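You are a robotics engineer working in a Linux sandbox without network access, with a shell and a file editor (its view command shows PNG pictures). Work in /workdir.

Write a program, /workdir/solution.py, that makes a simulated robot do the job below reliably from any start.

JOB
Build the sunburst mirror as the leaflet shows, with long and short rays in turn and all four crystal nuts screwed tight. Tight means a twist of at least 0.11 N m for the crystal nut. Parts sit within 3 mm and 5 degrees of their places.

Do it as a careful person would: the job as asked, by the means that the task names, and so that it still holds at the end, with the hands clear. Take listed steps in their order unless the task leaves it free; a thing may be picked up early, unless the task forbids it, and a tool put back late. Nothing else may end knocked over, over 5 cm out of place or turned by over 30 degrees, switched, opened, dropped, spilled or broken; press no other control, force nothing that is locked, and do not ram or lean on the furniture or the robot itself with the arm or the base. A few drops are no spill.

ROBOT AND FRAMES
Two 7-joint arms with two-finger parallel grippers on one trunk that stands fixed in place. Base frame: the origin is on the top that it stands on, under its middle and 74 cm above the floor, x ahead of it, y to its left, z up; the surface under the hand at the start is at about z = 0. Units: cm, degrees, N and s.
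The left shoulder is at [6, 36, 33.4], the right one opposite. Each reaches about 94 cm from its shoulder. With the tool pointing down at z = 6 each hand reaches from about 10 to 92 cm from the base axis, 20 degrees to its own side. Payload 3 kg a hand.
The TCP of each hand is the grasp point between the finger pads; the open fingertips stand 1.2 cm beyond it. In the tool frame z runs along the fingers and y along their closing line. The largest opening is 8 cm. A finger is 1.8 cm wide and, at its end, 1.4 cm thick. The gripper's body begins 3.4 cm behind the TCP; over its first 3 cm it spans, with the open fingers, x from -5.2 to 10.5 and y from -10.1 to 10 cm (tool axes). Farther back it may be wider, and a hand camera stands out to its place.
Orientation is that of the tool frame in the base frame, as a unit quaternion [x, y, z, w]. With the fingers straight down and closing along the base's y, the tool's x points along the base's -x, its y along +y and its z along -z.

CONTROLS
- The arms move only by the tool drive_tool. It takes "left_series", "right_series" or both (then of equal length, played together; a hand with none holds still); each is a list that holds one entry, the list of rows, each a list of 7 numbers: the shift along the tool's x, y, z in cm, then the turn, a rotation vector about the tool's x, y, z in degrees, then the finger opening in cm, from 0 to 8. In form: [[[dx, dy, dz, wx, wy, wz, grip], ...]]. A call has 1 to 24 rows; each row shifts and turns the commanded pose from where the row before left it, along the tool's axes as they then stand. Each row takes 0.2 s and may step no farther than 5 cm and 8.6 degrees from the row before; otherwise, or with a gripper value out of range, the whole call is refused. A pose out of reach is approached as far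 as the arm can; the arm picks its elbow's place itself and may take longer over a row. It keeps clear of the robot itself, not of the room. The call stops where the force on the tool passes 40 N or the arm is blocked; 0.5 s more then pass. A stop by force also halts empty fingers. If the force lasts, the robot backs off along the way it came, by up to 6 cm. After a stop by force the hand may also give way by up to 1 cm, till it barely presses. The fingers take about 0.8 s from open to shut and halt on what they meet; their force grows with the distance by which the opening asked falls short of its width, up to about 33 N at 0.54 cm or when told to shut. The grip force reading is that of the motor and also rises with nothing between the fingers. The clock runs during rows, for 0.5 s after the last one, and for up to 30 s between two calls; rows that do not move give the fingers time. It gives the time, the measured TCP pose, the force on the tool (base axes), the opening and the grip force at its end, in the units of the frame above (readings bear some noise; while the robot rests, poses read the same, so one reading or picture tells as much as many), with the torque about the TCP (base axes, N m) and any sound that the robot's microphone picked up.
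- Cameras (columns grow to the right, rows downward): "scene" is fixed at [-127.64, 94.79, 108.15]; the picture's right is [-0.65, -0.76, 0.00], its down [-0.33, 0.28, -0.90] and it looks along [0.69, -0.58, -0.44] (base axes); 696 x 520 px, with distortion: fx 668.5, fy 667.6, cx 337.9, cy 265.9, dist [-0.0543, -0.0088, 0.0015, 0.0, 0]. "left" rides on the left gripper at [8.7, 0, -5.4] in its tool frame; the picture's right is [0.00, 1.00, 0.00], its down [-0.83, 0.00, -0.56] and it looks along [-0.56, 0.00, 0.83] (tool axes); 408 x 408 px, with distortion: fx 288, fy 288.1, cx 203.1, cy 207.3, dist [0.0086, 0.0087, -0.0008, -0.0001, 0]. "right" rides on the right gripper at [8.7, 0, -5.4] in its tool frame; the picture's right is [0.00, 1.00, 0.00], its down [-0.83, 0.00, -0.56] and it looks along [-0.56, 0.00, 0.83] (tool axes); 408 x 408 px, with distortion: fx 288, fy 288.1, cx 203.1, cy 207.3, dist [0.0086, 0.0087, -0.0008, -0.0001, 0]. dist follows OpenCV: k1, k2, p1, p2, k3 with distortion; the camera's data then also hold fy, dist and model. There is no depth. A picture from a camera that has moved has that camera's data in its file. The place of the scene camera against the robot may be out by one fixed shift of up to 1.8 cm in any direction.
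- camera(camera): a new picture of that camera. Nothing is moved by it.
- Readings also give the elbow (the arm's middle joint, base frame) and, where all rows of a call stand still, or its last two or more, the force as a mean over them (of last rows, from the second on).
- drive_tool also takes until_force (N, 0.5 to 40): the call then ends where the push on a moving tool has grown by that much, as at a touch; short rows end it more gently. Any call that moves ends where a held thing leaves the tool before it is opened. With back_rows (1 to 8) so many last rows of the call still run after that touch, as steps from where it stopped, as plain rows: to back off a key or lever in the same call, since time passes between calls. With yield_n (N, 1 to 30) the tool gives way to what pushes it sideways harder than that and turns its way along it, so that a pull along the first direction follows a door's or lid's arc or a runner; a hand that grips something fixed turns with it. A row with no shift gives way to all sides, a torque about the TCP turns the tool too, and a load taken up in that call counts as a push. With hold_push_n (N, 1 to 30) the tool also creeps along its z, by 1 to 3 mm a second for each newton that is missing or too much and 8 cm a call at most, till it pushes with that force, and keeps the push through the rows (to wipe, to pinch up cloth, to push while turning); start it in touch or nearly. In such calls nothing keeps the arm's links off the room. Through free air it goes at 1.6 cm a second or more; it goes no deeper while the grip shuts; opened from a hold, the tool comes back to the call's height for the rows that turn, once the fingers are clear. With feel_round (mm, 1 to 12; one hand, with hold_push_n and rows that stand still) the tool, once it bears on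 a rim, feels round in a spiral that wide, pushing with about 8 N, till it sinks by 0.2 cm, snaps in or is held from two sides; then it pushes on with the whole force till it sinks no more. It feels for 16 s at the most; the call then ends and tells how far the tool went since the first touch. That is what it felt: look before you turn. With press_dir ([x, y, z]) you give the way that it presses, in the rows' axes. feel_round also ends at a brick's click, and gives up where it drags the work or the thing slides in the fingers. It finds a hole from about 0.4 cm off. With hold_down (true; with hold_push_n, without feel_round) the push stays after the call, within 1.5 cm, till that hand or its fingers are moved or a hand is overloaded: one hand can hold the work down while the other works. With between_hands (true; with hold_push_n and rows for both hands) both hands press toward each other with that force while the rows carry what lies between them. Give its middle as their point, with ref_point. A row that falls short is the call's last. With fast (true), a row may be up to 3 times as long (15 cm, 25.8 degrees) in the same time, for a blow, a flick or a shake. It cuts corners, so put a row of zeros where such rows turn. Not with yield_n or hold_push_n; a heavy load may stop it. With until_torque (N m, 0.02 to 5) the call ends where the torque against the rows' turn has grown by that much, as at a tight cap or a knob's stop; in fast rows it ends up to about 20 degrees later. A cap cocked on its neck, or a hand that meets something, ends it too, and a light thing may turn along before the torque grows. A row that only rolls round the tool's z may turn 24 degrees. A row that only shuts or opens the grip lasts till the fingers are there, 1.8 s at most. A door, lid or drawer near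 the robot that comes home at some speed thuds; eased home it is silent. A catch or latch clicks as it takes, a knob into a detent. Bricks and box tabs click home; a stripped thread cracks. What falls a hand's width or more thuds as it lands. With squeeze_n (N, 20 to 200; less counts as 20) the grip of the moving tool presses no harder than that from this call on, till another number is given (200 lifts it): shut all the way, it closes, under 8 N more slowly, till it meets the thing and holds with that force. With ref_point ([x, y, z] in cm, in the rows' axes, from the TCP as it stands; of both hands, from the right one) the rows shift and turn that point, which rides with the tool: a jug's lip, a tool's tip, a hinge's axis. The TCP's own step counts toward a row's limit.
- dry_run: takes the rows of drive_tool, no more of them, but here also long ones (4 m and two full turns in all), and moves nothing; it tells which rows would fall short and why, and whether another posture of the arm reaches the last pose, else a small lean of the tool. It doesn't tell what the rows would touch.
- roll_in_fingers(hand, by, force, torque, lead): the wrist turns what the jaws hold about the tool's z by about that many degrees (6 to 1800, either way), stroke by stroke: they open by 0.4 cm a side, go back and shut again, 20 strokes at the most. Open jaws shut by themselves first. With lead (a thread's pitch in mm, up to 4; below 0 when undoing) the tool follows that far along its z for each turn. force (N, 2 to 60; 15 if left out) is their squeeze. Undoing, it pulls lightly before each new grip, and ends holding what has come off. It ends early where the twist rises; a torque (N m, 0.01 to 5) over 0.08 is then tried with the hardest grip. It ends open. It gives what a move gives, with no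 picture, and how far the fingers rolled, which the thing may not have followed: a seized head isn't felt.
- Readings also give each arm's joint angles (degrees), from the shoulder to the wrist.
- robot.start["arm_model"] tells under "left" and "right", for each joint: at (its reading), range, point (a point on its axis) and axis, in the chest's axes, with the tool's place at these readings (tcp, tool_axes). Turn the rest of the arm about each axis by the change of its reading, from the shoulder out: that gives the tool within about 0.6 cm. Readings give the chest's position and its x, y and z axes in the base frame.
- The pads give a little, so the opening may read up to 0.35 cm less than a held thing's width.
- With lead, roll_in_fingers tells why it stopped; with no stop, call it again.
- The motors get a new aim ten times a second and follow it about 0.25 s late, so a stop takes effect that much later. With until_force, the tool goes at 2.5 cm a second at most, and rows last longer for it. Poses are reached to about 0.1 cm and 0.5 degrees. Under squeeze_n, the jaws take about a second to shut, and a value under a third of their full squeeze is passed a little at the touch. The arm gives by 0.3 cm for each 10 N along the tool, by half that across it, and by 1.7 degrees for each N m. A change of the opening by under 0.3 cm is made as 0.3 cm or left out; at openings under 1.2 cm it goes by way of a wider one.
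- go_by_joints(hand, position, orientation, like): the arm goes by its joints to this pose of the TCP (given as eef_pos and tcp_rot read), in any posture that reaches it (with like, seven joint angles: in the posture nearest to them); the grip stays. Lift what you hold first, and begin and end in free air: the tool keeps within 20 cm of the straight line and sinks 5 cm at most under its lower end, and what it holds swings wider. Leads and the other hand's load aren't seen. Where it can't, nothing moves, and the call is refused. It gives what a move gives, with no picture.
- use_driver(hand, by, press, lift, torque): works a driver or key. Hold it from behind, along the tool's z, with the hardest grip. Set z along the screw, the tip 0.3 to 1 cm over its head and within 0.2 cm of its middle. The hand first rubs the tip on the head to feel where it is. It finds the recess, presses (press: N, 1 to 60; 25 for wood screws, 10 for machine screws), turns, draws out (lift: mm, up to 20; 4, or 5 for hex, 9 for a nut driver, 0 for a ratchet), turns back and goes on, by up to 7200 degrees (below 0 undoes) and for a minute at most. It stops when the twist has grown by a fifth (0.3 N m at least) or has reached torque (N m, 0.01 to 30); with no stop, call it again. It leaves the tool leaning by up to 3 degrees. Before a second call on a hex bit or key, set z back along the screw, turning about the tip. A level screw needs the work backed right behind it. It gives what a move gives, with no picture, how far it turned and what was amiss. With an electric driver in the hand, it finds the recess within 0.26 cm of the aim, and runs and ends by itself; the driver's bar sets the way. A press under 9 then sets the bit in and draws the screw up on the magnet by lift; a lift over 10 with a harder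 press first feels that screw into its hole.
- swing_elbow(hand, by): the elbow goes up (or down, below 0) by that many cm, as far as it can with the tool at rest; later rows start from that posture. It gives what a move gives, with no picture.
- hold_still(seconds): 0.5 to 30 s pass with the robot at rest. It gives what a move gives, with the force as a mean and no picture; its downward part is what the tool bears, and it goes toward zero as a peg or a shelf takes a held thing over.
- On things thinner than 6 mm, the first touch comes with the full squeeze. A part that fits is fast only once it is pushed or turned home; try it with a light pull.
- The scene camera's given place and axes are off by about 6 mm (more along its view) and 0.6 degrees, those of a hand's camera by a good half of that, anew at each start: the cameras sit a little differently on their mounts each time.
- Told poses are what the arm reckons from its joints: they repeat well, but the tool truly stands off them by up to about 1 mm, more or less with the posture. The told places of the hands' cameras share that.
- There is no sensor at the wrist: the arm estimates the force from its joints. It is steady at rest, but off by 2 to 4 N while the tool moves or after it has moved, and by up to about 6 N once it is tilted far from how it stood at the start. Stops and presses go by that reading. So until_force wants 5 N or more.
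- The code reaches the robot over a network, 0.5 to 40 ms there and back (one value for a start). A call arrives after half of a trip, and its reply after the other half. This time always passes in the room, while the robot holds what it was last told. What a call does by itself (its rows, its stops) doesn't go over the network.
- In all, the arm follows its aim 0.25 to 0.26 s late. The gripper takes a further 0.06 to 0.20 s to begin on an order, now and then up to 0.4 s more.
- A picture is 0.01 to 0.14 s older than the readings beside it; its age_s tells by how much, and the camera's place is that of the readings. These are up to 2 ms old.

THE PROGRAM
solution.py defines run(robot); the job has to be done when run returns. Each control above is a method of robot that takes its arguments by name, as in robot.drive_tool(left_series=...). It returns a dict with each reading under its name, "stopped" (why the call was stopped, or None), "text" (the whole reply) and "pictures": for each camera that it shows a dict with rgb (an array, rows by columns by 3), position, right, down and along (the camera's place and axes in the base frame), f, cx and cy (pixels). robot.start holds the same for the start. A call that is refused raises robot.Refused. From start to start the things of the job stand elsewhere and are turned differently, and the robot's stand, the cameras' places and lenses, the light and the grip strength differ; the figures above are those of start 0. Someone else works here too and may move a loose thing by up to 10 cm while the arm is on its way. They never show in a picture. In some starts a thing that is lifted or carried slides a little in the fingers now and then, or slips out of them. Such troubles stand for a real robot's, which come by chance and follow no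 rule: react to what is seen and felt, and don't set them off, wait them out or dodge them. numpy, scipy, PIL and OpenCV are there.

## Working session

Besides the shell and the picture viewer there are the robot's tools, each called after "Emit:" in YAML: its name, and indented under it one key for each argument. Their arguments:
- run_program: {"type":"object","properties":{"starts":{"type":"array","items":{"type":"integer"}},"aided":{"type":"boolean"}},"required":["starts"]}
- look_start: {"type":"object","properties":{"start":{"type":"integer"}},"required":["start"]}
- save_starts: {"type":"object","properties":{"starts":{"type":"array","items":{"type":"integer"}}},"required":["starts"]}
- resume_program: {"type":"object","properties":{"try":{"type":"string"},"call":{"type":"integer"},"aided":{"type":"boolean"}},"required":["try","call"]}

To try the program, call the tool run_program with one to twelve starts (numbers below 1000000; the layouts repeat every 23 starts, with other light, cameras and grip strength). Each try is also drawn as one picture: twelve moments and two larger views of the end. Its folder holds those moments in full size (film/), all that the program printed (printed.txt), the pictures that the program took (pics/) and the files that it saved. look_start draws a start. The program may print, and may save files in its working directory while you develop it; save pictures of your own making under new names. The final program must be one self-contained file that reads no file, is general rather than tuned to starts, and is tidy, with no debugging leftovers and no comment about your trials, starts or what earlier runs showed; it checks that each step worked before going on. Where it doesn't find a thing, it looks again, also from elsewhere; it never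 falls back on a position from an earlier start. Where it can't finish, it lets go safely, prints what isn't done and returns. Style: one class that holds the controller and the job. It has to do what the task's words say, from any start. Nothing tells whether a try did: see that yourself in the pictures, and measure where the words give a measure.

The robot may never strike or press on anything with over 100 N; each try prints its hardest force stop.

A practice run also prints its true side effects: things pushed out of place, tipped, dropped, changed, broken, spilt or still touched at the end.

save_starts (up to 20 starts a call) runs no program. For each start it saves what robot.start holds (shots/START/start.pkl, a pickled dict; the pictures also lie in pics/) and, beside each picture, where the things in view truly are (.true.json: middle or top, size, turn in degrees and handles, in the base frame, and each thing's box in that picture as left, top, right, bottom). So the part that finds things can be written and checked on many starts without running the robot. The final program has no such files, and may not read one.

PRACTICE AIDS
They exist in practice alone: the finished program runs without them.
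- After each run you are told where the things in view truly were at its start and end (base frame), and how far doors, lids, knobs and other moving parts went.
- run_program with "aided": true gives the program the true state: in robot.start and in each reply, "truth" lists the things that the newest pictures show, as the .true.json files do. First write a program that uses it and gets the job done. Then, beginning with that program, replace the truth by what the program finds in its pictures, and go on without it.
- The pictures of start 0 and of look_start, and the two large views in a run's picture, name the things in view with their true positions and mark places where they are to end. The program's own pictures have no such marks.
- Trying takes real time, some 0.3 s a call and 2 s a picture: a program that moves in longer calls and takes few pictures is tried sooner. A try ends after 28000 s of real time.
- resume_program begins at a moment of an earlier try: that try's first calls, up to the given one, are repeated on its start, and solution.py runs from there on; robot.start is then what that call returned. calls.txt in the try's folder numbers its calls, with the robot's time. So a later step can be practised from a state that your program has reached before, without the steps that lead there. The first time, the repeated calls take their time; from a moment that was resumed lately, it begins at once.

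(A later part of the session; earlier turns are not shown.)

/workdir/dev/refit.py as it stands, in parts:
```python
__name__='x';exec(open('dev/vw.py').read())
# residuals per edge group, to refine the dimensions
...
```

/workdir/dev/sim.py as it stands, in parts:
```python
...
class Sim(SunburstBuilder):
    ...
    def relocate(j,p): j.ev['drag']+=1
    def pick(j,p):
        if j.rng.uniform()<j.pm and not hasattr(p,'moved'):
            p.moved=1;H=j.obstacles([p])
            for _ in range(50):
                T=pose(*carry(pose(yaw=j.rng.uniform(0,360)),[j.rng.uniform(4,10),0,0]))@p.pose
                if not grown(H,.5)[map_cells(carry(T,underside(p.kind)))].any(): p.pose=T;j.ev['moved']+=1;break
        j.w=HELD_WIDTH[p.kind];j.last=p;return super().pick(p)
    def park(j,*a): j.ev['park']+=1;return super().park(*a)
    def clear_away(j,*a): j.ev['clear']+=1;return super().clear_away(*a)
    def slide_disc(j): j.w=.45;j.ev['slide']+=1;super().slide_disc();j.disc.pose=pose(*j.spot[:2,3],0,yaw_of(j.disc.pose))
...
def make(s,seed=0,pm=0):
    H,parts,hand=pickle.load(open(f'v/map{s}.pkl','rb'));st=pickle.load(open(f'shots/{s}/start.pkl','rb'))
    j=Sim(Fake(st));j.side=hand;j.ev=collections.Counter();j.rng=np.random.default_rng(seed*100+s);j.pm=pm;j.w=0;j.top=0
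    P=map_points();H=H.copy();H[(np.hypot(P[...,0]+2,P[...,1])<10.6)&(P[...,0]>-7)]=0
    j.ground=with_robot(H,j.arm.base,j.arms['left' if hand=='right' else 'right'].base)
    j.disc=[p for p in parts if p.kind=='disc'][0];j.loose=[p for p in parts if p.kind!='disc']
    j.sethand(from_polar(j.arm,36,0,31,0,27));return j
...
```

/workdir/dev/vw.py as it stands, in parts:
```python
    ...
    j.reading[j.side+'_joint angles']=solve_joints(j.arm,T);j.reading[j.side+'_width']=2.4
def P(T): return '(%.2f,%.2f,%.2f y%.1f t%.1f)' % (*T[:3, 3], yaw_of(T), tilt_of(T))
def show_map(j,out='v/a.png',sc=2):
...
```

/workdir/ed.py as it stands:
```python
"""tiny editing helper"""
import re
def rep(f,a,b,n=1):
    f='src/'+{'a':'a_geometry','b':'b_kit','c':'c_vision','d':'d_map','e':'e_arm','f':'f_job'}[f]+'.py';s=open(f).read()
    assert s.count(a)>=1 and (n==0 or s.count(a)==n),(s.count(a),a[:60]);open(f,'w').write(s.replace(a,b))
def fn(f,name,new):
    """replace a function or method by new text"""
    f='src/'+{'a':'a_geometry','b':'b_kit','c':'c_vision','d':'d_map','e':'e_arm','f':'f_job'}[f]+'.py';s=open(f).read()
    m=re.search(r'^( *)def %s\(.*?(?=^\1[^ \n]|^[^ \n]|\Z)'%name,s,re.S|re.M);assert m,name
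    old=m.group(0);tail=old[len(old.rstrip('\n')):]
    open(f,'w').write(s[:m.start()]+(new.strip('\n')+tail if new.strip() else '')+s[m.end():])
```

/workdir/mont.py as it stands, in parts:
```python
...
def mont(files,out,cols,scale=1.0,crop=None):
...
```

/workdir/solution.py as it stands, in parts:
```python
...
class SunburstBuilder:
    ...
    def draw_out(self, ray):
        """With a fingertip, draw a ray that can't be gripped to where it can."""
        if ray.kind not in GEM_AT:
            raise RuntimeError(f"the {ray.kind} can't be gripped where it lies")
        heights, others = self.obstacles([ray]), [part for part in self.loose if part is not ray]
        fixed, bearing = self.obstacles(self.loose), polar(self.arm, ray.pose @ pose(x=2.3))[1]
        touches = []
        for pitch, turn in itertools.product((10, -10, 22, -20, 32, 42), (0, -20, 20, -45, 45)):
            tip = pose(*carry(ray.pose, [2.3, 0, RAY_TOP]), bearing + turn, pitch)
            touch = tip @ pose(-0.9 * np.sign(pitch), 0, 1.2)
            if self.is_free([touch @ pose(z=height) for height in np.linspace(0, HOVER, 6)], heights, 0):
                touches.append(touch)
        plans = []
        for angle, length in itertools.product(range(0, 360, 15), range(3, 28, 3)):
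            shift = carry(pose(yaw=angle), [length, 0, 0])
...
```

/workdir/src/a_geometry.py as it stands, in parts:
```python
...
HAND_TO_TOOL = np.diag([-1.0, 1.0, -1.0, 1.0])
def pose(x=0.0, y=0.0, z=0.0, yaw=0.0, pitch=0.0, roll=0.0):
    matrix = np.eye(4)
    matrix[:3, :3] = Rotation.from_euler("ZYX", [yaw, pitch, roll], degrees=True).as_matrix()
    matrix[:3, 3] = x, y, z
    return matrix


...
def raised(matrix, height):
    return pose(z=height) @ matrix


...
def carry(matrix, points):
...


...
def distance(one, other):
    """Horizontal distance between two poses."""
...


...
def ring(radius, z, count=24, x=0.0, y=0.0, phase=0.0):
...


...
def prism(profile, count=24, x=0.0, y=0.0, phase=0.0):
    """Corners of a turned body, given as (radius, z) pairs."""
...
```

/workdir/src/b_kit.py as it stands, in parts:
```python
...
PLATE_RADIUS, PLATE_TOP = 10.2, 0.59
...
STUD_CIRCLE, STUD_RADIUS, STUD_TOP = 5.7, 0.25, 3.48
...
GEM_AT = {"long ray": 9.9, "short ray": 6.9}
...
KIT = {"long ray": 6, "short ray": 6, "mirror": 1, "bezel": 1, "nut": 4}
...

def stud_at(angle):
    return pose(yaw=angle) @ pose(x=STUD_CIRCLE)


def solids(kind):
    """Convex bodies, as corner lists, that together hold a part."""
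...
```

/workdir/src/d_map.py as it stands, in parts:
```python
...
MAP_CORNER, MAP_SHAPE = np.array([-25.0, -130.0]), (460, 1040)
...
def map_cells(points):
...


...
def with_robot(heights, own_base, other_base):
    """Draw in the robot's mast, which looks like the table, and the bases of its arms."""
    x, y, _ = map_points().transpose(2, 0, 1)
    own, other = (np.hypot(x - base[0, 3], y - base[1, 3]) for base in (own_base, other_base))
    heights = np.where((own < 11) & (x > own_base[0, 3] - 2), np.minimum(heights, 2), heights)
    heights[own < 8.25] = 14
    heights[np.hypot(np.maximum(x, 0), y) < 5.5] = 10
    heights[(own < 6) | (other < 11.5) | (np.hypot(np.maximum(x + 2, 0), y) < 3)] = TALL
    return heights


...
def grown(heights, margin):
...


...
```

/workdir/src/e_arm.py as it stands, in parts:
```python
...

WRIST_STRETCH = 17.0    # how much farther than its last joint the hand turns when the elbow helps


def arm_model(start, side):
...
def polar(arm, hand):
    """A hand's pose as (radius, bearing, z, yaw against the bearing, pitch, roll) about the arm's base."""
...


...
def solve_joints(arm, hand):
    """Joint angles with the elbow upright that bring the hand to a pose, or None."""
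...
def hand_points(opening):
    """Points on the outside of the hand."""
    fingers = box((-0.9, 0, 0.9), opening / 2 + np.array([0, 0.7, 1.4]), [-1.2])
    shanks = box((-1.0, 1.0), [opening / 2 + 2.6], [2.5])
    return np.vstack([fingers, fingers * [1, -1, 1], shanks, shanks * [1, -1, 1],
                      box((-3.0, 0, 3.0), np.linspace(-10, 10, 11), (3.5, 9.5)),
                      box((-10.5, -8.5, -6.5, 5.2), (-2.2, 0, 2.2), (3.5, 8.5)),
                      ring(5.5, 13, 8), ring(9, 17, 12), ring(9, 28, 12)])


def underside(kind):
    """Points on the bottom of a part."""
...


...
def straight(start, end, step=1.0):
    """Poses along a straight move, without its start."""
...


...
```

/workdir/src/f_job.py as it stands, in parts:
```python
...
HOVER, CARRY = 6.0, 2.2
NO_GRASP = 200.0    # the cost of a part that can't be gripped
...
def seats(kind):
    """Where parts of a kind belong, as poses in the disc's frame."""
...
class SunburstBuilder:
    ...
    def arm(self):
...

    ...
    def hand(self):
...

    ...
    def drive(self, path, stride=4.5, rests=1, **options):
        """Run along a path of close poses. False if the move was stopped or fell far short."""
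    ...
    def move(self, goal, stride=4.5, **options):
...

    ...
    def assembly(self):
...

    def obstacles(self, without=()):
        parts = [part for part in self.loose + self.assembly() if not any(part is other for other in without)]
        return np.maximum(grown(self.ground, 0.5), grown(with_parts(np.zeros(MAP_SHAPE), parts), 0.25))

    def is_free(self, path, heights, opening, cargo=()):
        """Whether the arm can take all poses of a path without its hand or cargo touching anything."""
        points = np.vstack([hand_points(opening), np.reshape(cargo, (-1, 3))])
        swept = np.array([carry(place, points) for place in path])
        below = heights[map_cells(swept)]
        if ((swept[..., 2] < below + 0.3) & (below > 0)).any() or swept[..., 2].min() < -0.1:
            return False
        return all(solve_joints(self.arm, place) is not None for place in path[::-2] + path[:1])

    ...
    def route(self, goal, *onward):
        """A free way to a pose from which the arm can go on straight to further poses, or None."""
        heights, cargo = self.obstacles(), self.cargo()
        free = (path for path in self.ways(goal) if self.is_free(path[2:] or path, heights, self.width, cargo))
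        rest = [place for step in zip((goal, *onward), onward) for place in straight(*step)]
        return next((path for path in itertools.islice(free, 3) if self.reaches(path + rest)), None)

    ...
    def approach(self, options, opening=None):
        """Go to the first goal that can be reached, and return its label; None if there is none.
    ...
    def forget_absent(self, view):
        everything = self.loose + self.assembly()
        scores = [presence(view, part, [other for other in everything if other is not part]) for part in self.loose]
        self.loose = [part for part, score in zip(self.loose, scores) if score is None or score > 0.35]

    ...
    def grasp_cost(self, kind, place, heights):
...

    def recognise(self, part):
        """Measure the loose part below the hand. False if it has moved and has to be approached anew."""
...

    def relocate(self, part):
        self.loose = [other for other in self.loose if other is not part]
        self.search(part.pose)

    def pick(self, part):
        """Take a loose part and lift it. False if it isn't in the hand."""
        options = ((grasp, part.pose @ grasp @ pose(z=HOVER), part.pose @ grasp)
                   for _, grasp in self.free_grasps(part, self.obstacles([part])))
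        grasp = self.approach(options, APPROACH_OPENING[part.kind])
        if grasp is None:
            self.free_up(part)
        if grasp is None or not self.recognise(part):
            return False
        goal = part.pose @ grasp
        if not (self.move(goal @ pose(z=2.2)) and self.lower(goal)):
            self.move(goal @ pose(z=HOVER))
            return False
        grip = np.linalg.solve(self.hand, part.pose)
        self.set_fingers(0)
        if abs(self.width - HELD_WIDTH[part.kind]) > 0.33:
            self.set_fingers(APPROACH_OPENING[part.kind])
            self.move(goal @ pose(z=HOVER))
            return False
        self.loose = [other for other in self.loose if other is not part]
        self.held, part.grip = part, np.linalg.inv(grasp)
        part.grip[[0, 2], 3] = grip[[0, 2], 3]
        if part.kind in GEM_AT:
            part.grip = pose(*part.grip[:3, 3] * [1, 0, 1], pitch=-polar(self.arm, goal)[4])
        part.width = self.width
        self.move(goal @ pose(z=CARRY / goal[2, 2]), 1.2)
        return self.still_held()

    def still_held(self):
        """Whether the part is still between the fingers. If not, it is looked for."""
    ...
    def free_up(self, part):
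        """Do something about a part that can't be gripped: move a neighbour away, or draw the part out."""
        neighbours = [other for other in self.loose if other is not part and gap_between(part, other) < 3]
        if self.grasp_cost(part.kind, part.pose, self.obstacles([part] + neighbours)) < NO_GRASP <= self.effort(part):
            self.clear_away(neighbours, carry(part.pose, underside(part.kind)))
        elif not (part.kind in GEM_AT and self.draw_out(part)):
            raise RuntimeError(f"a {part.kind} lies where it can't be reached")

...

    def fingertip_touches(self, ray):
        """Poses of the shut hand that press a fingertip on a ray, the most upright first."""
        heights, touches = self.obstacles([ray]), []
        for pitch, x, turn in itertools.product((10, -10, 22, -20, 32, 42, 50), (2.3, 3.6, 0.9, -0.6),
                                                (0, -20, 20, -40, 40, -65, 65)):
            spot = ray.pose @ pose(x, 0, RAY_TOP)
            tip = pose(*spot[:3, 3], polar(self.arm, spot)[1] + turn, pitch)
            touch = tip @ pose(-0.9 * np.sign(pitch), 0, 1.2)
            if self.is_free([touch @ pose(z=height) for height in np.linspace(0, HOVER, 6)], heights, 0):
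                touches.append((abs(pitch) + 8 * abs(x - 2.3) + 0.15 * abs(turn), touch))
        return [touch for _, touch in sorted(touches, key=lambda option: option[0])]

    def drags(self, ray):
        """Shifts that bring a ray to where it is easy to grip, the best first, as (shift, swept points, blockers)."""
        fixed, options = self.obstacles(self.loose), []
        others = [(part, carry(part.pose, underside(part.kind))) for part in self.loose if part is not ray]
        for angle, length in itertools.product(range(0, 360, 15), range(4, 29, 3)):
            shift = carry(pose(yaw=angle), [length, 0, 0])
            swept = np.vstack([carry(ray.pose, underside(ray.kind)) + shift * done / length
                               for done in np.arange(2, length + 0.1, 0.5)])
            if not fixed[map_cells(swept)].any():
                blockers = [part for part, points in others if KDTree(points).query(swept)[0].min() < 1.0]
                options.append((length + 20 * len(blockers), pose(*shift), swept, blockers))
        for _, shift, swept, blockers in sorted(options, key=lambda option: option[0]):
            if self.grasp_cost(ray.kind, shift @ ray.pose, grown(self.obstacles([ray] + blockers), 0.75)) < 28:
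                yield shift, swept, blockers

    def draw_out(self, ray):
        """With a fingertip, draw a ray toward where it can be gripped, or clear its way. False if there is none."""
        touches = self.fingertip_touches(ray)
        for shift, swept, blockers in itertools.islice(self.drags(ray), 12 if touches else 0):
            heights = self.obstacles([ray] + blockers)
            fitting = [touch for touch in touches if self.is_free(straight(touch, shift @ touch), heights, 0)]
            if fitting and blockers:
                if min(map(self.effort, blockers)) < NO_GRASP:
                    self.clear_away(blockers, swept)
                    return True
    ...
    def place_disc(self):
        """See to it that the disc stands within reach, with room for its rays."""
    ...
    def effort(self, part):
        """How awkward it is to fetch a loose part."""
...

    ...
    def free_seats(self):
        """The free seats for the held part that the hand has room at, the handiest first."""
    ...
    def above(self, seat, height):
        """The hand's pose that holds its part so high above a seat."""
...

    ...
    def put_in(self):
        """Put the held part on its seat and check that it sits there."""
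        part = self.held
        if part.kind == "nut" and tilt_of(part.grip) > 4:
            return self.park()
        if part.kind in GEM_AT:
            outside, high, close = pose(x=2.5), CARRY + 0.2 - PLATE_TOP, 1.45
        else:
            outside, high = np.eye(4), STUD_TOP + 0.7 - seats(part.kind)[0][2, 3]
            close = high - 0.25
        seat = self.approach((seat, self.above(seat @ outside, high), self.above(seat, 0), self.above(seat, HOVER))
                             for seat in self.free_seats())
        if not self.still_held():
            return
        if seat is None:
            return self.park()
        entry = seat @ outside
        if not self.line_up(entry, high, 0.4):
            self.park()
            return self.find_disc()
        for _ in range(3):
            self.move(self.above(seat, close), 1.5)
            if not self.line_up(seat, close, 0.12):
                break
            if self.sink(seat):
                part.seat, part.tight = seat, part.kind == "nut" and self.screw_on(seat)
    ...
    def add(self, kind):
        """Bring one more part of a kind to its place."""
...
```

```bash
cd /workdir && export OMP_NUM_THREADS=1 OPENBLAS_NUM_THREADS=1; sed -i 's/(other < 11.5)/(other < 9)/' src/d_map.py; cat > /tmp/a.py <<'E'
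__name__='x'
exec(open('dev/sim.py').read())
src=open('dev/vw.py').read();exec(src[src.index('def P(T)'):])
ims=[]
for s in (12,16,17,21):
    j=make(s)
    try:
        j.place_disc()
        for k,n in KIT.items():
            for _ in range(n): j.add(k)
    except RuntimeError as e: print(s,e)
    im=show_map(j,None);cv2.putText(im,str(s),(5,20),0,.6,(0,0,0),2);ims.append(im)
    p=j.last
    if s==12:
        j.pick(p);print(len(j.free_seats()),P(p.grip))
        for seat in seats(p.kind):
            if all(distance(seat,o.seat)>1 for o in j.fitted): print(polar(j.arm,j.above(seat,0)),solve_joints(j.arm,j.above(seat,0)))
    elif s<21:
        T=j.fingertip_touches(p);print(len(T),[polar(j.arm,t).round() for t in T[:5]]);print([(P(d[0]),len(d[2])) for d in itertools.islice(j.drags(p),5)])
mont(ims,'v/a.png',2,1.2)
E
python /tmp/a.py
```

```text
12 a long ray would not go in
1 (-3.05,0.00,-1.50 y0.0 t0.0)
[56.86 46.26  2.09 26.11  0.    0.  ] [ 46.26  35.08   0.   120.92   0.    24.   -26.12]
16 a long ray lies where it can't be reached
1 [array([13., 57.,  3.,  0., 50.,  0.])]
[('(-3.36,12.56,0.00 y0.0 t0.0)', 0), ('(-4.14,15.45,0.00 y0.0 t0.0)', 0), ('(-4.92,18.35,0.00 y0.0 t0.0)', 0), ('(-5.69,21.25,0.00 y0.0 t0.0)', 0), ('(-6.47,24.15,0.00 y0.0 t0.0)', 0)]
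17 a long ray lies where it can't be reached
2 [array([13., -5.,  3.,  0., 50.,  0.]), array([ 13., -12.,   3.,   0.,  50.,   0.])]
[('(0.00,19.00,0.00 y0.0 t0.0)', 0), ('(-5.69,21.25,0.00 y0.0 t0.0)', 0), ('(-6.47,24.15,0.00 y0.0 t0.0)', 0), ('(-12.50,21.65,0.00 y0.0 t0.0)', 0), ('(-0.00,-25.00,0.00 y0.0 t0.0)', 0)]
21 a nut lies where it can't be reached
```

View /workdir/v/a.png

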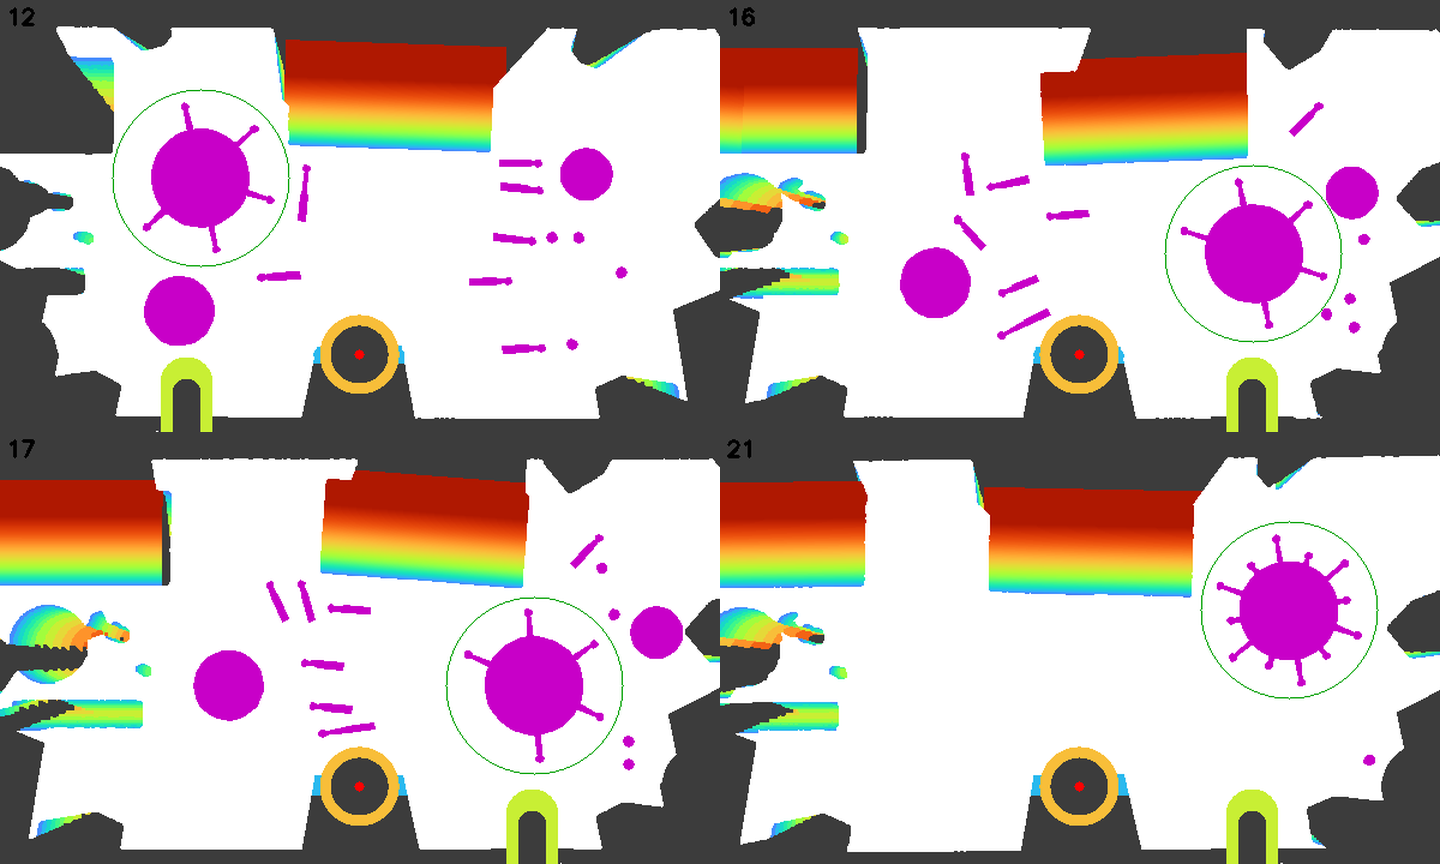

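```bash
cd /workdir && cat > /tmp/e.py <<'E'
import sys;sys.path.insert(0,'.')
from ed import *
rep('e','''                      ring(5.5, 13, 8), ring(9, 17, 12), ring(9, 28, 12)])
''','''                      ring(5.5, 13, 8)])


def wrist_points(arm, hand):
    """Points in space around the wrist, which stands off from the hand toward the arm's base."""
    outward = (hand[:3, 3] - arm.base[:3, 3]) * [1, 1, 0]
    return carry(hand, WRIST) - 3 * outward / np.linalg.norm(outward)
''')
rep('e','''when the elbow helps
''','''when the elbow helps
WRIST = prism(((9, 17), (9, 28)), 12)
''')
rep('f','swept = np.array([carry(place, points) for place in path])','swept = np.array([np.vstack([carry(place, points), wrist_points(self.arm, place)]) for place in path])')
rep('b','''def stud_at(''','''def without(parts, *left_out):
    return [part for part in parts if not any(part is other for other in left_out)]


def stud_at(''')
rep('f','''    def obstacles(self, without=()):
        parts = [part for part in self.loose + self.assembly() if not any(part is other for other in without)]
''','''    def obstacles(self, left_out=()):
        parts = without(self.loose + self.assembly(), *left_out)
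''')
rep('f','[other for other in everything if other is not part]','without(everything, part)')
rep('f','[other for other in self.loose if other is not part]','without(self.loose, part)',0)
fn('e','gap_between','''
def runs_into(points, part, margin):
    """Whether some of the points come within a margin of a part that lies on the table."""
    low = points[points[:, 2] < max(corners[:, 2].max() for corners in solids(part.kind)) + 0.3]
    return len(low) > 0 and KDTree(footprint(part)[:, :2]).query(low[:, :2])[0].min() < margin
''')
rep('e','''def runs_into''','''def footprint(part):
    return carry(part.pose, underside(part.kind))


def runs_into''')
rep('f','carry(part.pose, underside(part.kind))','footprint(part)',0)
fn('f','free_up','''
    def free_up(self, part, *waiting):
        """For a part that can't be gripped, move a neighbour away or draw the part out. False if neither helps."""
        neighbours = [other for other in without(self.loose, part) if runs_into(footprint(part), other, 3)]
        if self.grasp_cost(part.kind, part.pose, self.obstacles([part] + neighbours)) < NO_GRASP <= self.effort(part):
            if self.clear_away(neighbours, footprint(part), part, *waiting):
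                return True
        plans = itertools.islice(self.drags(part), 10 if part.kind in GEM_AT else 0)
        for touch, shift, swept, blockers in sorted(plans, key=lambda plan: len(plan[3])):
            if self.clear_away(blockers, swept, part, *waiting) if blockers else self.draw_out(part, touch, shift):
                return True
        return False
''')
fn('f','clear_away','''
    def clear_away(self, parts, points, *waiting):
        """Take a step toward moving parts away from some points. False if that can't be done."""
        if len(without(parts, *waiting)) < len(parts):
            return False
        part = min(parts, key=self.effort)
        if self.effort(part) >= NO_GRASP:
            return self.free_up(part, *waiting)
        zone = np.zeros(MAP_SHAPE)
        zone[map_cells(points[points[:, 2] < 4])] = 1
        if self.pick(part):
            self.park(grown(zone, 3) > 0)
        return True
''')
rep('f','''    def fingertip_touches(self, ray):''','''    def fingertip_touches(self, ray, heights):''')
rep('f','heights, touches = self.obstacles([ray]), []','touches = []')
fn('f','drags','''
    def drags(self, ray):
        """Ways to draw a ray to where it is easy to grip, or else away from the arm's base, the shortest first.

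        Each is the touch, the shift, the points that ray and hand pass, and the loose parts in their way.
        """
        fixed, others = self.obstacles(self.loose), without(self.loose, ray)
        touches, roomy, options = self.fingertip_touches(ray, fixed)[:12], grown(fixed, 0.75), []
        for angle, length in itertools.product(range(0, 360, 15), range(4, 26, 3)):
            shift = pose(*carry(pose(yaw=angle), [length, 0, 0]))
            swept = np.vstack([footprint(ray) + shift[:3, 3] * done / length for done in np.arange(2, length + 0.1, 0.5)])
            if not fixed[map_cells(swept)].any():
                options.append((length + 20 * sum(runs_into(swept, part, 1.0) for part in others), shift, swept))
        options.sort(key=lambda option: option[0])
        for helps in (lambda place: self.grasp_cost(ray.kind, place, roomy) < 28,
                      lambda place: distance(ray.pose, self.arm.base) + 3.5 < distance(place, self.arm.base) < 26):
            for _, shift, swept in (option for option in options[:80] if touches and helps(option[1] @ ray.pose)):
                for touch in touches:
                    path = straight(touch @ pose(z=HOVER), touch) + straight(touch, shift @ touch)
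                    if self.is_free(path, fixed, 0):
                        points = np.vstack([swept] + [carry(place, hand_points(0)) for place in path])
                        yield touch, shift, points, [part for part in others if runs_into(points, part, 1.0)]
                        break
''')
fn('f','draw_out','''
    def draw_out(self, ray, touch, shift):
        """Press a fingertip on a ray and draw it along. False if the arm can't get there."""
        if not self.approach([(True, touch @ pose(z=HOVER), touch, shift @ touch)], 0):
            return False
        touch = np.linalg.solve(ray.pose, touch)
        if self.recognise(ray):
            touch = ray.pose @ touch
            self.move(raised(touch, 0.3), 2.0)
            press = dict(hold_push_n=8.0, press_dir=(-(touch @ HAND_TO_TOOL)[2, :3]).tolist())
            self.drive([self.hand], rests=6, **press)
            self.move(shift @ self.hand, 1.0, **press)
            ray.pose = pose(*(self.hand - touch)[:2, 3]) @ ray.pose
            self.move(self.hand @ pose(z=HOVER))
            self.relocate(ray)
        return True
''')
rep('f','''        if grasp is None:
            self.free_up(part)
''','''        if grasp is None and not self.free_up(part):
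            raise RuntimeError(f"a {part.kind} lies where it can't be reached")
''')
rep('f','''            outside, high, close = pose(x=2.5), CARRY + 0.2 - PLATE_TOP, 1.45
        else:
            outside, high = np.eye(4), STUD_TOP + 0.7 - seats(part.kind)[0][2, 3]
            close = high - 0.25
        seat = self.approach((seat, self.above(seat @ outside, high), self.above(seat, 0), self.above(seat, HOVER))
                             for seat in self.free_seats())
        if not self.still_held():
            return
        if seat is None:
            return self.park()
        entry = seat @ outside
''','''            outsides, high, close = (2.5, 0), CARRY + 0.2 - PLATE_TOP, 1.45
        else:
            outsides, high = (0,), STUD_TOP + 0.7 - seats(part.kind)[0][2, 3]
            close = high - 0.25
        entries = [(seat, seat @ pose(x=outside)) for seat in self.free_seats() for outside in outsides]
        chosen = self.approach(((seat, entry), self.above(entry, high), self.above(seat, 0), self.above(seat, HOVER))
                               for seat, entry in entries)
        if not self.still_held():
            return
        if chosen is None:
            return self.park()
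        seat, entry = chosen
''')
rep('f','''        rest = [place for step''','''        if not self.is_free([goal], heights, self.width, cargo):
            return None
        rest = [place for step''')
E
python /tmp/e.py; export OMP_NUM_THREADS=1 OPENBLAS_NUM_THREADS=1; (timeout 560 python dev/sim.py 0 0 $(seq 0 2 22) > /tmp/s1 2>&1 & timeout 560 python dev/sim.py 0 0 $(seq 1 2 22) > /tmp/s2 2>&1; wait); cat /tmp/s1 /tmp/s2 | tr -d "'"
```

```text
0 r 18 spot [42. 56.] {park: 7, drag: 2, slide: 1} 19s ok
2 r 18 spot [42. 54.] {park: 9, high: 10, slide: 1} 21s ok
4 r 18 spot [54. 42.] {park: 7, high: 2, slide: 1, noik: 1, drag: 1} 17s ok
6 r 18 spot [48. 68.] {park: 8, high: 11, slide: 1, noik: 1, drag: 2} 24s ok
8 r 18 spot [42. 62.] {park: 8, high: 1, slide: 1, clear: 2, drag: 2} 17s ok
10 r 18 spot [42. 40.] {park: 7, slide: 1, drag: 2} 14s ok
12 r 18 spot [50. 42.] {park: 7, slide: 1, drag: 1} 13s ok
14 r 18 spot [56. 38.] {park: 4, slide: 1, drag: 2} 12s ok
16 l 17 spot [ 42. -60.] {park: 10, high: 6, clear: 3, drag: 3, slide: 1} 26s a nut lies where it cant be reached [ 58. -84.   0.  86.][ 12. -21.]
18 r 18 spot [51. 58.] {park: 8, high: 2, drag: 1, slide: 1} 15s ok
20 l 18 spot [47. 38.] {park: 6, slide: 1, clear: 1, drag: 2, noik: 1} 18s ok
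22 r 18 spot [57. 44.] {park: 4, slide: 1} 10s ok
1 r 18 spot [57. 46.] {park: 7, high: 7, slide: 1} 20s ok
3 r 18 spot [48. 42.] {park: 7, slide: 1} 13s ok
5 r 18 spot [51. 38.] {park: 6, slide: 1, drag: 2} 19s ok
7 r 18 spot [50. 52.] {park: 7, high: 1, clear: 2, drag: 1, slide: 1} 17s ok
9 r 18 spot [45. 64.] {park: 9, high: 1, slide: 1, drag: 1} 15s ok
11 r 18 spot [42. 60.] {park: 7, high: 3, slide: 1, drag: 2} 23s ok
13 r 18 spot [47. 44.] {park: 7, slide: 1, high: 1, drag: 2} 14s ok
15 r 18 spot [42. 52.] {park: 10, high: 4, slide: 1, drag: 3, clear: 1} 22s ok
17 l 17 spot [ 42. -60.] {park: 11, drag: 4, slide: 1} 21s a nut lies where it cant be reached [ 56. -85.   0. 124.][ 11. -20.]
19 r 18 spot [48. 68.] {park: 7, slide: 1, drag: 1} 14s ok
21 l 17 spot [ 57. -50.] {park: 6, high: 10, slide: 1, drag: 4} 27s a nut lies where it cant be reached [ 61. -85.   0. 104.][ 12. -24.]
```

```bash
cd /workdir && wc -l src/*.py && cat src/a_geometry.py src/b_kit.py
```

```text
   94 src/a_geometry.py
  139 src/b_kit.py
  370 src/c_vision.py
  100 src/d_map.py
  111 src/e_arm.py
  797 src/f_job.py
 1611 total
"""Build the sunburst mirror with one arm and its hand camera.

The arm nearest to the backing disc does the work. It calibrates its camera on
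the disc, surveys the table, slides the disc to a spot where the whole sunburst
is within reach, and then follows the leaflet: long rays, short rays, mirror,
bezel, nuts. Every part is looked at before it is taken, in the hand, and after
it has been put in.

Lengths are in cm and angles in degrees. Poses are 4 x 4 matrices. The "hand
frame" has its origin at the TCP, z up the fingers, y along their closing line
and x pointing away from the camera.
"""
import itertools
from types import SimpleNamespace

import cv2
import numpy as np
from scipy import ndimage
from scipy.spatial import KDTree
from scipy.spatial.transform import Rotation

# ------------------------------------------------------------------ geometry

HAND_TO_TOOL = np.diag([-1.0, 1.0, -1.0, 1.0])


def pose(x=0.0, y=0.0, z=0.0, yaw=0.0, pitch=0.0, roll=0.0):
    matrix = np.eye(4)
    matrix[:3, :3] = Rotation.from_euler("ZYX", [yaw, pitch, roll], degrees=True).as_matrix()
    matrix[:3, 3] = x, y, z
    return matrix


def nudge(step):
    """Pose from a shift and a rotation vector."""
    matrix = np.eye(4)
    matrix[:3, :3] = cv2.Rodrigues(np.radians(np.asarray(step[3:6], float)))[0]
    matrix[:3, 3] = step[:3]
    return matrix


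def offset(start, end):
    """Shift and rotation vector that lead from one pose to another, in the first one's axes."""
    matrix = np.linalg.solve(start, end)
    return np.r_[matrix[:3, 3], Rotation.from_matrix(matrix[:3, :3]).as_rotvec(degrees=True)]


def raised(matrix, height):
    return pose(z=height) @ matrix


def levelled(matrix, z=0.0):
    return pose(*matrix[:2, 3], z, yaw_of(matrix))


def carry(matrix, points):
    return np.asarray(points) @ matrix[:3, :3].T + matrix[:3, 3]


def yaw_of(matrix):
    return np.degrees(np.arctan2(matrix[1, 0], matrix[0, 0]))


def tilt_of(matrix):
    return np.degrees(np.arccos(np.clip(matrix[2, 2], -1, 1)))


def distance(one, other):
    """Horizontal distance between two poses."""
    return np.linalg.norm(one[:2, 3] - other[:2, 3])


def is_near(one, other, length, angle):
    step = offset(one, other)
    return np.linalg.norm(step[:3]) <= length and np.linalg.norm(step[3:]) <= angle


def wrap(angle, period=360.0):
    return (angle + period / 2) % period - period / 2


def ring(radius, z, count=24, x=0.0, y=0.0, phase=0.0):
    angles = np.radians(phase + np.arange(count) * 360 / count)
    return np.stack([x + radius * np.cos(angles), y + radius * np.sin(angles), np.full(count, z)], 1)


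def box(xs, ys, zs):
    return np.array(list(itertools.product(xs, ys, zs)), float)


def prism(profile, count=24, x=0.0, y=0.0, phase=0.0):
    """Corners of a turned body, given as (radius, z) pairs."""
    return np.vstack([ring(radius, z, count, x, y, phase) for radius, z in profile])


# ----------------------------------------------------- the parts of the kit

PLATE_RADIUS, PLATE_TOP = 10.2, 0.59
HUB_RADIUS, HUB_TOP = 4.05, 1.93
SLOT_HALF_WIDTH, WEDGE_RADIUS, WEDGE_TOP = 0.773, 6.6, 1.34
PIN_CIRCLE = 5.3
STUD_CIRCLE, STUD_RADIUS, STUD_TOP = 5.7, 0.25, 3.48
STUD_ANGLES = (15, 105, 195, 285)
RAY_START, RAY_END, RAY_HALF_WIDTH, RAY_TOP, RAY_HOLE = -1.09, 4.39, 0.7, 1.2, 0.335
GEM_AT = {"long ray": 9.9, "short ray": 6.9}
GEM_COLOUR = {"long ray": "pink", "short ray": "blue"}
FLANGE_RADIUS, FLANGE_TOP, RIM_INNER, RIM_OUTER, RIM_TOP = 5.37, 0.3, 4.07, 4.32, 1.62
BEZEL_INNER, BEZEL_FLOOR, BEZEL_HOLE, WALL_INNER, WALL_OUTER, WALL_TOP = 4.55, 0.4, 0.35, 6.8, 7.12, 1.58
NUT_CONE = ((0.875, 0.0), (0.65, 1.2))
NUT_CRYSTAL = ((0.65, 1.2), (1.125, 1.7), (1.125, 2.5), (0.62, 3.1))
THREAD_PITCH, THREAD_LENGTH = 0.08, 0.45
KIT = {"long ray": 6, "short ray": 6, "mirror": 1, "bezel": 1, "nut": 4}
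LEAFLET_WIDTH, LEAFLET_SLOPE, LEAFLET_TOP = 42.0, 1.9, 28.0


def without(parts, *left_out):
    return [part for part in parts if not any(part is other for other in left_out)]


def stud_at(angle):
    return pose(yaw=angle) @ pose(x=STUD_CIRCLE)


def solids(kind):
    """Convex bodies, as corner lists, that together hold a part."""
    if kind in GEM_AT:
        gem = GEM_AT[kind]
        return [box((RAY_START, RAY_END), (-RAY_HALF_WIDTH, RAY_HALF_WIDTH), (0, RAY_TOP)),
                np.vstack([box([RAY_END], (-0.6, 0.6), (0, 0.6)), box([gem], (-0.3, 0.3), (0, 0.4))]),
                prism(((0.78, 0.4), (0.78, 0.8), (0.4, 1.1)), 8, x=gem)]
    if kind == "mirror":
        return [prism(((FLANGE_RADIUS, 0), (FLANGE_RADIUS, FLANGE_TOP), (RIM_OUTER, RIM_TOP)))]
    if kind == "bezel":
        return [prism(((WALL_OUTER + 0.1, 0), (WALL_OUTER + 0.1, WALL_TOP)), 36)]
    if kind == "nut":
        return [prism(NUT_CONE, 16), prism(NUT_CRYSTAL, 8)]
    return [prism(((PLATE_RADIUS, 0), (PLATE_RADIUS, PLATE_TOP)), 36),
            prism(((WEDGE_RADIUS + 0.1, 0), (WEDGE_RADIUS + 0.1, HUB_TOP)))] + [
        carry(stud_at(angle), prism(((STUD_RADIUS, 0), (STUD_RADIUS, STUD_TOP)), 8)) for angle in STUD_ANGLES]


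# An edge is an array of rows (point, tangent). The functions below give the
# edges of a part that show well from the point "eye", all in the part's frame.

def line_edge(start, end, count):
    start, end = np.array(start, float), np.array(end, float)
    points = start + (np.arange(count)[:, None] + 0.5) / count * (end - start)
    return np.hstack([points, np.tile(end - start, (count, 1))])


def round_edge(radius, z, count, x=0.0, y=0.0):
    """A circle that runs anticlockwise; a negative radius makes it run clockwise."""
    points = ring(abs(radius), z, count, x, y)
    return np.hstack([points, np.cross([0, 0, np.sign(radius)], points - [x, y, z])])


def brink(edge, eye):
    """That share of a level edge whose side face, to its right, is turned away from the eye."""
    return edge[(np.cross(edge[:, 3:], [0, 0, 1]) * (eye - edge[:, :3])).sum(1) < 0]


def front(edge, eye):
    return edge[(np.cross(edge[:, 3:], [0, 0, 1]) * (eye - edge[:, :3])).sum(1) > 0]


def outline(corners, eye, spacing=0.25):
    """Silhouette of a convex body."""
    axes = np.linalg.svd((corners.mean(0) - eye)[None])[2]
    seen = (corners - eye) @ axes.T
    hull = corners[cv2.convexHull(np.float32(seen[:, 1:] / seen[:, :1]), returnPoints=False)[:, 0]]
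    return np.vstack([line_edge(start, end, max(1, round(np.linalg.norm(end - start) / spacing)))
                      for start, end in zip(hull, np.roll(hull, -1, 0))])


def moved(edge, place):
    return np.hstack([carry(place, edge[:, :3]), edge[:, 3:] @ place[:3, :3].T])


def disc_edges(eye):
    edges = [brink(round_edge(PLATE_RADIUS, PLATE_TOP, 120), eye), round_edge(HUB_RADIUS, HUB_TOP, 96)]
    wedge = np.vstack([line_edge([4.4, SLOT_HALF_WIDTH, WEDGE_TOP], [6.4, SLOT_HALF_WIDTH, WEDGE_TOP], 5),
                       line_edge([6.4, -SLOT_HALF_WIDTH, WEDGE_TOP], [4.4, -SLOT_HALF_WIDTH, WEDGE_TOP], 5)])
    back = line_edge([WEDGE_RADIUS, -0.75, WEDGE_TOP], [WEDGE_RADIUS, 0.75, WEDGE_TOP], 4)
    slot = np.vstack([wedge, moved(back, pose(yaw=15))])
    return np.vstack(edges + [brink(moved(slot, pose(yaw=angle)), eye) for angle in range(0, 360, 30)])


def stud_edges(eye):
    profile = (STUD_RADIUS, STUD_TOP - 0.9), (STUD_RADIUS, STUD_TOP - 0.14), (STUD_RADIUS - 0.09, STUD_TOP)
    edge = outline(prism(profile, 12), eye, 0.12)
    return edge[edge[:, 2] > STUD_TOP - 0.85]


def ray_edges(kind, eye):
    half, top = RAY_HALF_WIDTH, RAY_TOP
    ends = [line_edge([RAY_START, half - 0.1, z], [RAY_START, 0.1 - half, z], 6) for z in (top, 0)]
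    gem = round_edge(0.75, 0.7, 16, x=GEM_AT[kind])
    return np.vstack([line_edge([RAY_START, -half, top], [RAY_END, -half, top], 18),
                      line_edge([RAY_END, half, top], [RAY_START, half, top], 18),
                      ends[0], front(ends[1], eye), round_edge(-RAY_HOLE, top, 16),
                      gem[gem[:, 0] > GEM_AT[kind] - 0.4]])


def mirror_edges(eye):
    flange = round_edge(FLANGE_RADIUS, FLANGE_TOP, 72)
    hidden = np.linalg.norm((flange[:, :3] + (eye - flange[:, :3]) * (RIM_TOP - FLANGE_TOP)
                             / (eye[2] - FLANGE_TOP))[:, :2], axis=1) < RIM_OUTER + 0.15
    return np.vstack([flange[~hidden], front(round_edge(FLANGE_RADIUS, 0.0, 72), eye),
                      brink(round_edge(RIM_OUTER, RIM_TOP, 72), eye),
                      brink(round_edge(-RIM_INNER, RIM_TOP, 72), eye)])


def bezel_edges(eye):
    floor = np.vstack([round_edge(-BEZEL_INNER, BEZEL_FLOOR, 90), front(round_edge(-BEZEL_INNER, 0.0, 90), eye)]
                      + [round_edge(-BEZEL_HOLE, BEZEL_FLOOR, 14, *stud_at(angle)[:2, 3]) for angle in STUD_ANGLES])
    rise = (WALL_TOP - floor[:, 2:3]) / (eye[2] - floor[:, 2:3])
    hidden = np.linalg.norm((floor[:, :3] + (eye - floor[:, :3]) * rise)[:, :2], axis=1) > WALL_INNER - 0.05
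    return np.vstack([floor[~hidden], brink(round_edge(WALL_OUTER, WALL_TOP, 120), eye),
                      brink(round_edge(-WALL_INNER, WALL_TOP, 120), eye)])


def nut_edges(eye):
    cone, crystal = (outline(corners, eye, 0.2) for corners in solids("nut"))
    rise = (1.7 - cone[:, 2:3]) / (eye[2] - cone[:, 2:3])
    hidden = np.linalg.norm((cone[:, :3] + (eye - cone[:, :3]) * rise)[:, :2], axis=1) < 1.2
    return np.vstack([cone[~hidden], crystal[crystal[:, 2] > 1.6]])


def edges_of(kind, eye):
    if kind in GEM_AT:
        return ray_edges(kind, eye)
    return dict(disc=disc_edges, stud=stud_edges, mirror=mirror_edges, bezel=bezel_edges, nut=nut_edges)[kind](eye)
```

```bash
cd /workdir && cat src/e_arm.py
```

```text
# ------------------------------------------------------------------- the arm

WRIST_STRETCH = 17.0    # how much farther than its last joint the hand turns when the elbow helps
WRIST = prism(((9, 17), (9, 28)), 12)


def arm_model(start, side):
    model, chest = start["arm_model"][side], pose(*start["chest position"])
    chest[:3, :3] = np.array(start["chest axes"]).T
    axes = np.array(model["axis"]) @ chest[:3, :3].T
    axes /= np.linalg.norm(axes, axis=1, keepdims=True)
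    tool = pose(*model["tcp"])
    tool[:3, :3] = np.array(model["tool_axes"]).T
    points = carry(chest, model["point"])
    return SimpleNamespace(at=np.array(model["at"]), limits=np.array(model["range"]), points=points, axes=axes,
                           hand=chest @ tool @ HAND_TO_TOOL, base=pose(*points[0, :2]), sense=np.sign(axes[0, 2]))


def forward(arm, joints):
    """The hand's pose and the joints' points and axes."""
    turn, shift, points, axes = np.eye(3), np.zeros(3), [], []
    for point, axis, angle in zip(arm.points, arm.axes, np.radians(joints - arm.at)):
        points.append(turn @ point + shift)
        axes.append(turn @ axis)
        turn = turn @ cv2.Rodrigues(axis * angle)[0]
        shift = points[-1] - turn @ point
    hand = np.eye(4)
    hand[:3, :3], hand[:3, 3] = turn @ arm.hand[:3, :3], turn @ arm.hand[:3, 3] + shift
    return hand, np.array(points), np.array(axes)


def polar(arm, hand):
    """A hand's pose as (radius, bearing, z, yaw against the bearing, pitch, roll) about the arm's base."""
    x, y, z = hand[:3, 3] - arm.base[:3, 3]
    yaw, pitch, roll = Rotation.from_matrix(hand[:3, :3]).as_euler("ZYX", degrees=True)
    bearing, middle = np.degrees(np.arctan2(y, x)), -arm.sense * arm.limits[6].mean()
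    return np.array([np.hypot(x, y), bearing, z, middle + wrap(yaw - bearing - middle), pitch, roll])


def from_polar(arm, radius, bearing, z, yaw=0.0, pitch=0.0, roll=0.0):
    return arm.base @ pose(yaw=bearing) @ pose(radius, 0, z, yaw, pitch, roll)


def solve_joints(arm, hand):
    """Joint angles with the elbow upright that bring the hand to a pose, or None."""
    radius, bearing, _, yaw, _, _ = polar(arm, hand)
    joints = np.array([arm.sense * bearing, radius - 20, 0, np.clip(200 - 1.5 * radius, 60, 165), 0, 35,
                       -arm.sense * yaw])
    for _ in range(25):
        reached, points, axes = forward(arm, joints)
        miss = np.r_[hand[:3, 3] - reached[:3, 3], 20 * cv2.Rodrigues(hand[:3, :3] @ reached[:3, :3].T)[0][:, 0]]
        if np.linalg.norm(miss) < 0.02:
            slack = np.array([-3, -3, 0, -4, -3, -3, WRIST_STRETCH + 1])
            return joints if (abs(joints - arm.limits.mean(1)) <= np.ptp(arm.limits, axis=1) / 2 + slack).all() else None
        slopes = np.vstack([np.cross(axes, reached[:3, 3] - points).T, 20 * axes.T]) * [1, 1, 0, 1, 1, 1, 1]
        step = np.degrees(slopes.T @ np.linalg.solve(slopes @ slopes.T + 0.5 * np.eye(6), miss))
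        joints = joints + step * min(1, 25 / abs(step).max())
    return None


def hand_points(opening):
    """Points on the outside of the hand."""
    fingers = box((-0.9, 0, 0.9), opening / 2 + np.array([0, 0.7, 1.4]), [-1.2])
    shanks = box((-1.0, 1.0), [opening / 2 + 2.6], [2.5])
    return np.vstack([fingers, fingers * [1, -1, 1], shanks, shanks * [1, -1, 1],
                      box((-3.0, 0, 3.0), np.linspace(-10, 10, 11), (3.5, 9.5)),
                      box((-10.5, -8.5, -6.5, 5.2), (-2.2, 0, 2.2), (3.5, 8.5)),
                      ring(5.5, 13, 8)])


def wrist_points(arm, hand):
    """Points in space around the wrist, which stands off from the hand toward the arm's base."""
    outward = (hand[:3, 3] - arm.base[:3, 3]) * [1, 1, 0]
    return carry(hand, WRIST) - 3 * outward / np.linalg.norm(outward)


def underside(kind):
    """Points on the bottom of a part."""
    if kind in GEM_AT:
        return box(np.linspace(RAY_START, GEM_AT[kind] + 0.8, 12), (-0.7, 0.7), [0])
    radius = max(abs(corners[:, 0]).max() for corners in solids(kind))
    return np.vstack([ring(radius, 0, 8 + 4 * round(radius)), ring(radius / 2, 0, 12)])


def footprint(part):
    return carry(part.pose, underside(part.kind))


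def runs_into(points, part, margin):
    """Whether some of the points come within a margin of a part that lies on the table."""
    low = points[points[:, 2] < max(corners[:, 2].max() for corners in solids(part.kind)) + 0.3]
    return len(low) > 0 and KDTree(footprint(part)[:, :2]).query(low[:, :2])[0].min() < margin


def straight(start, end, step=1.0):
    """Poses along a straight move, without its start."""
    change = offset(start, end)
    count = int(max(np.linalg.norm(change[:3]) / step, np.linalg.norm(change[3:]) / (4 * step))) + 1
    return [start @ nudge(change * (index + 1) / count) for index in range(count)]


def swing(arm, stops):
    """Poses along a move round the arm's base through polar stops, without its start."""
    path = []
    for start, end in zip(stops, stops[1:]):
        size = abs(end - start) * [1, max(start[0], end[0]) / 57, 1, 0.3, 0.3, 0.3]
        if size.max() > 1e-6:
            path += [from_polar(arm, *stop) for stop in np.linspace(start, end, int(np.linalg.norm(size)) + 2)[1:]]
    return path
```

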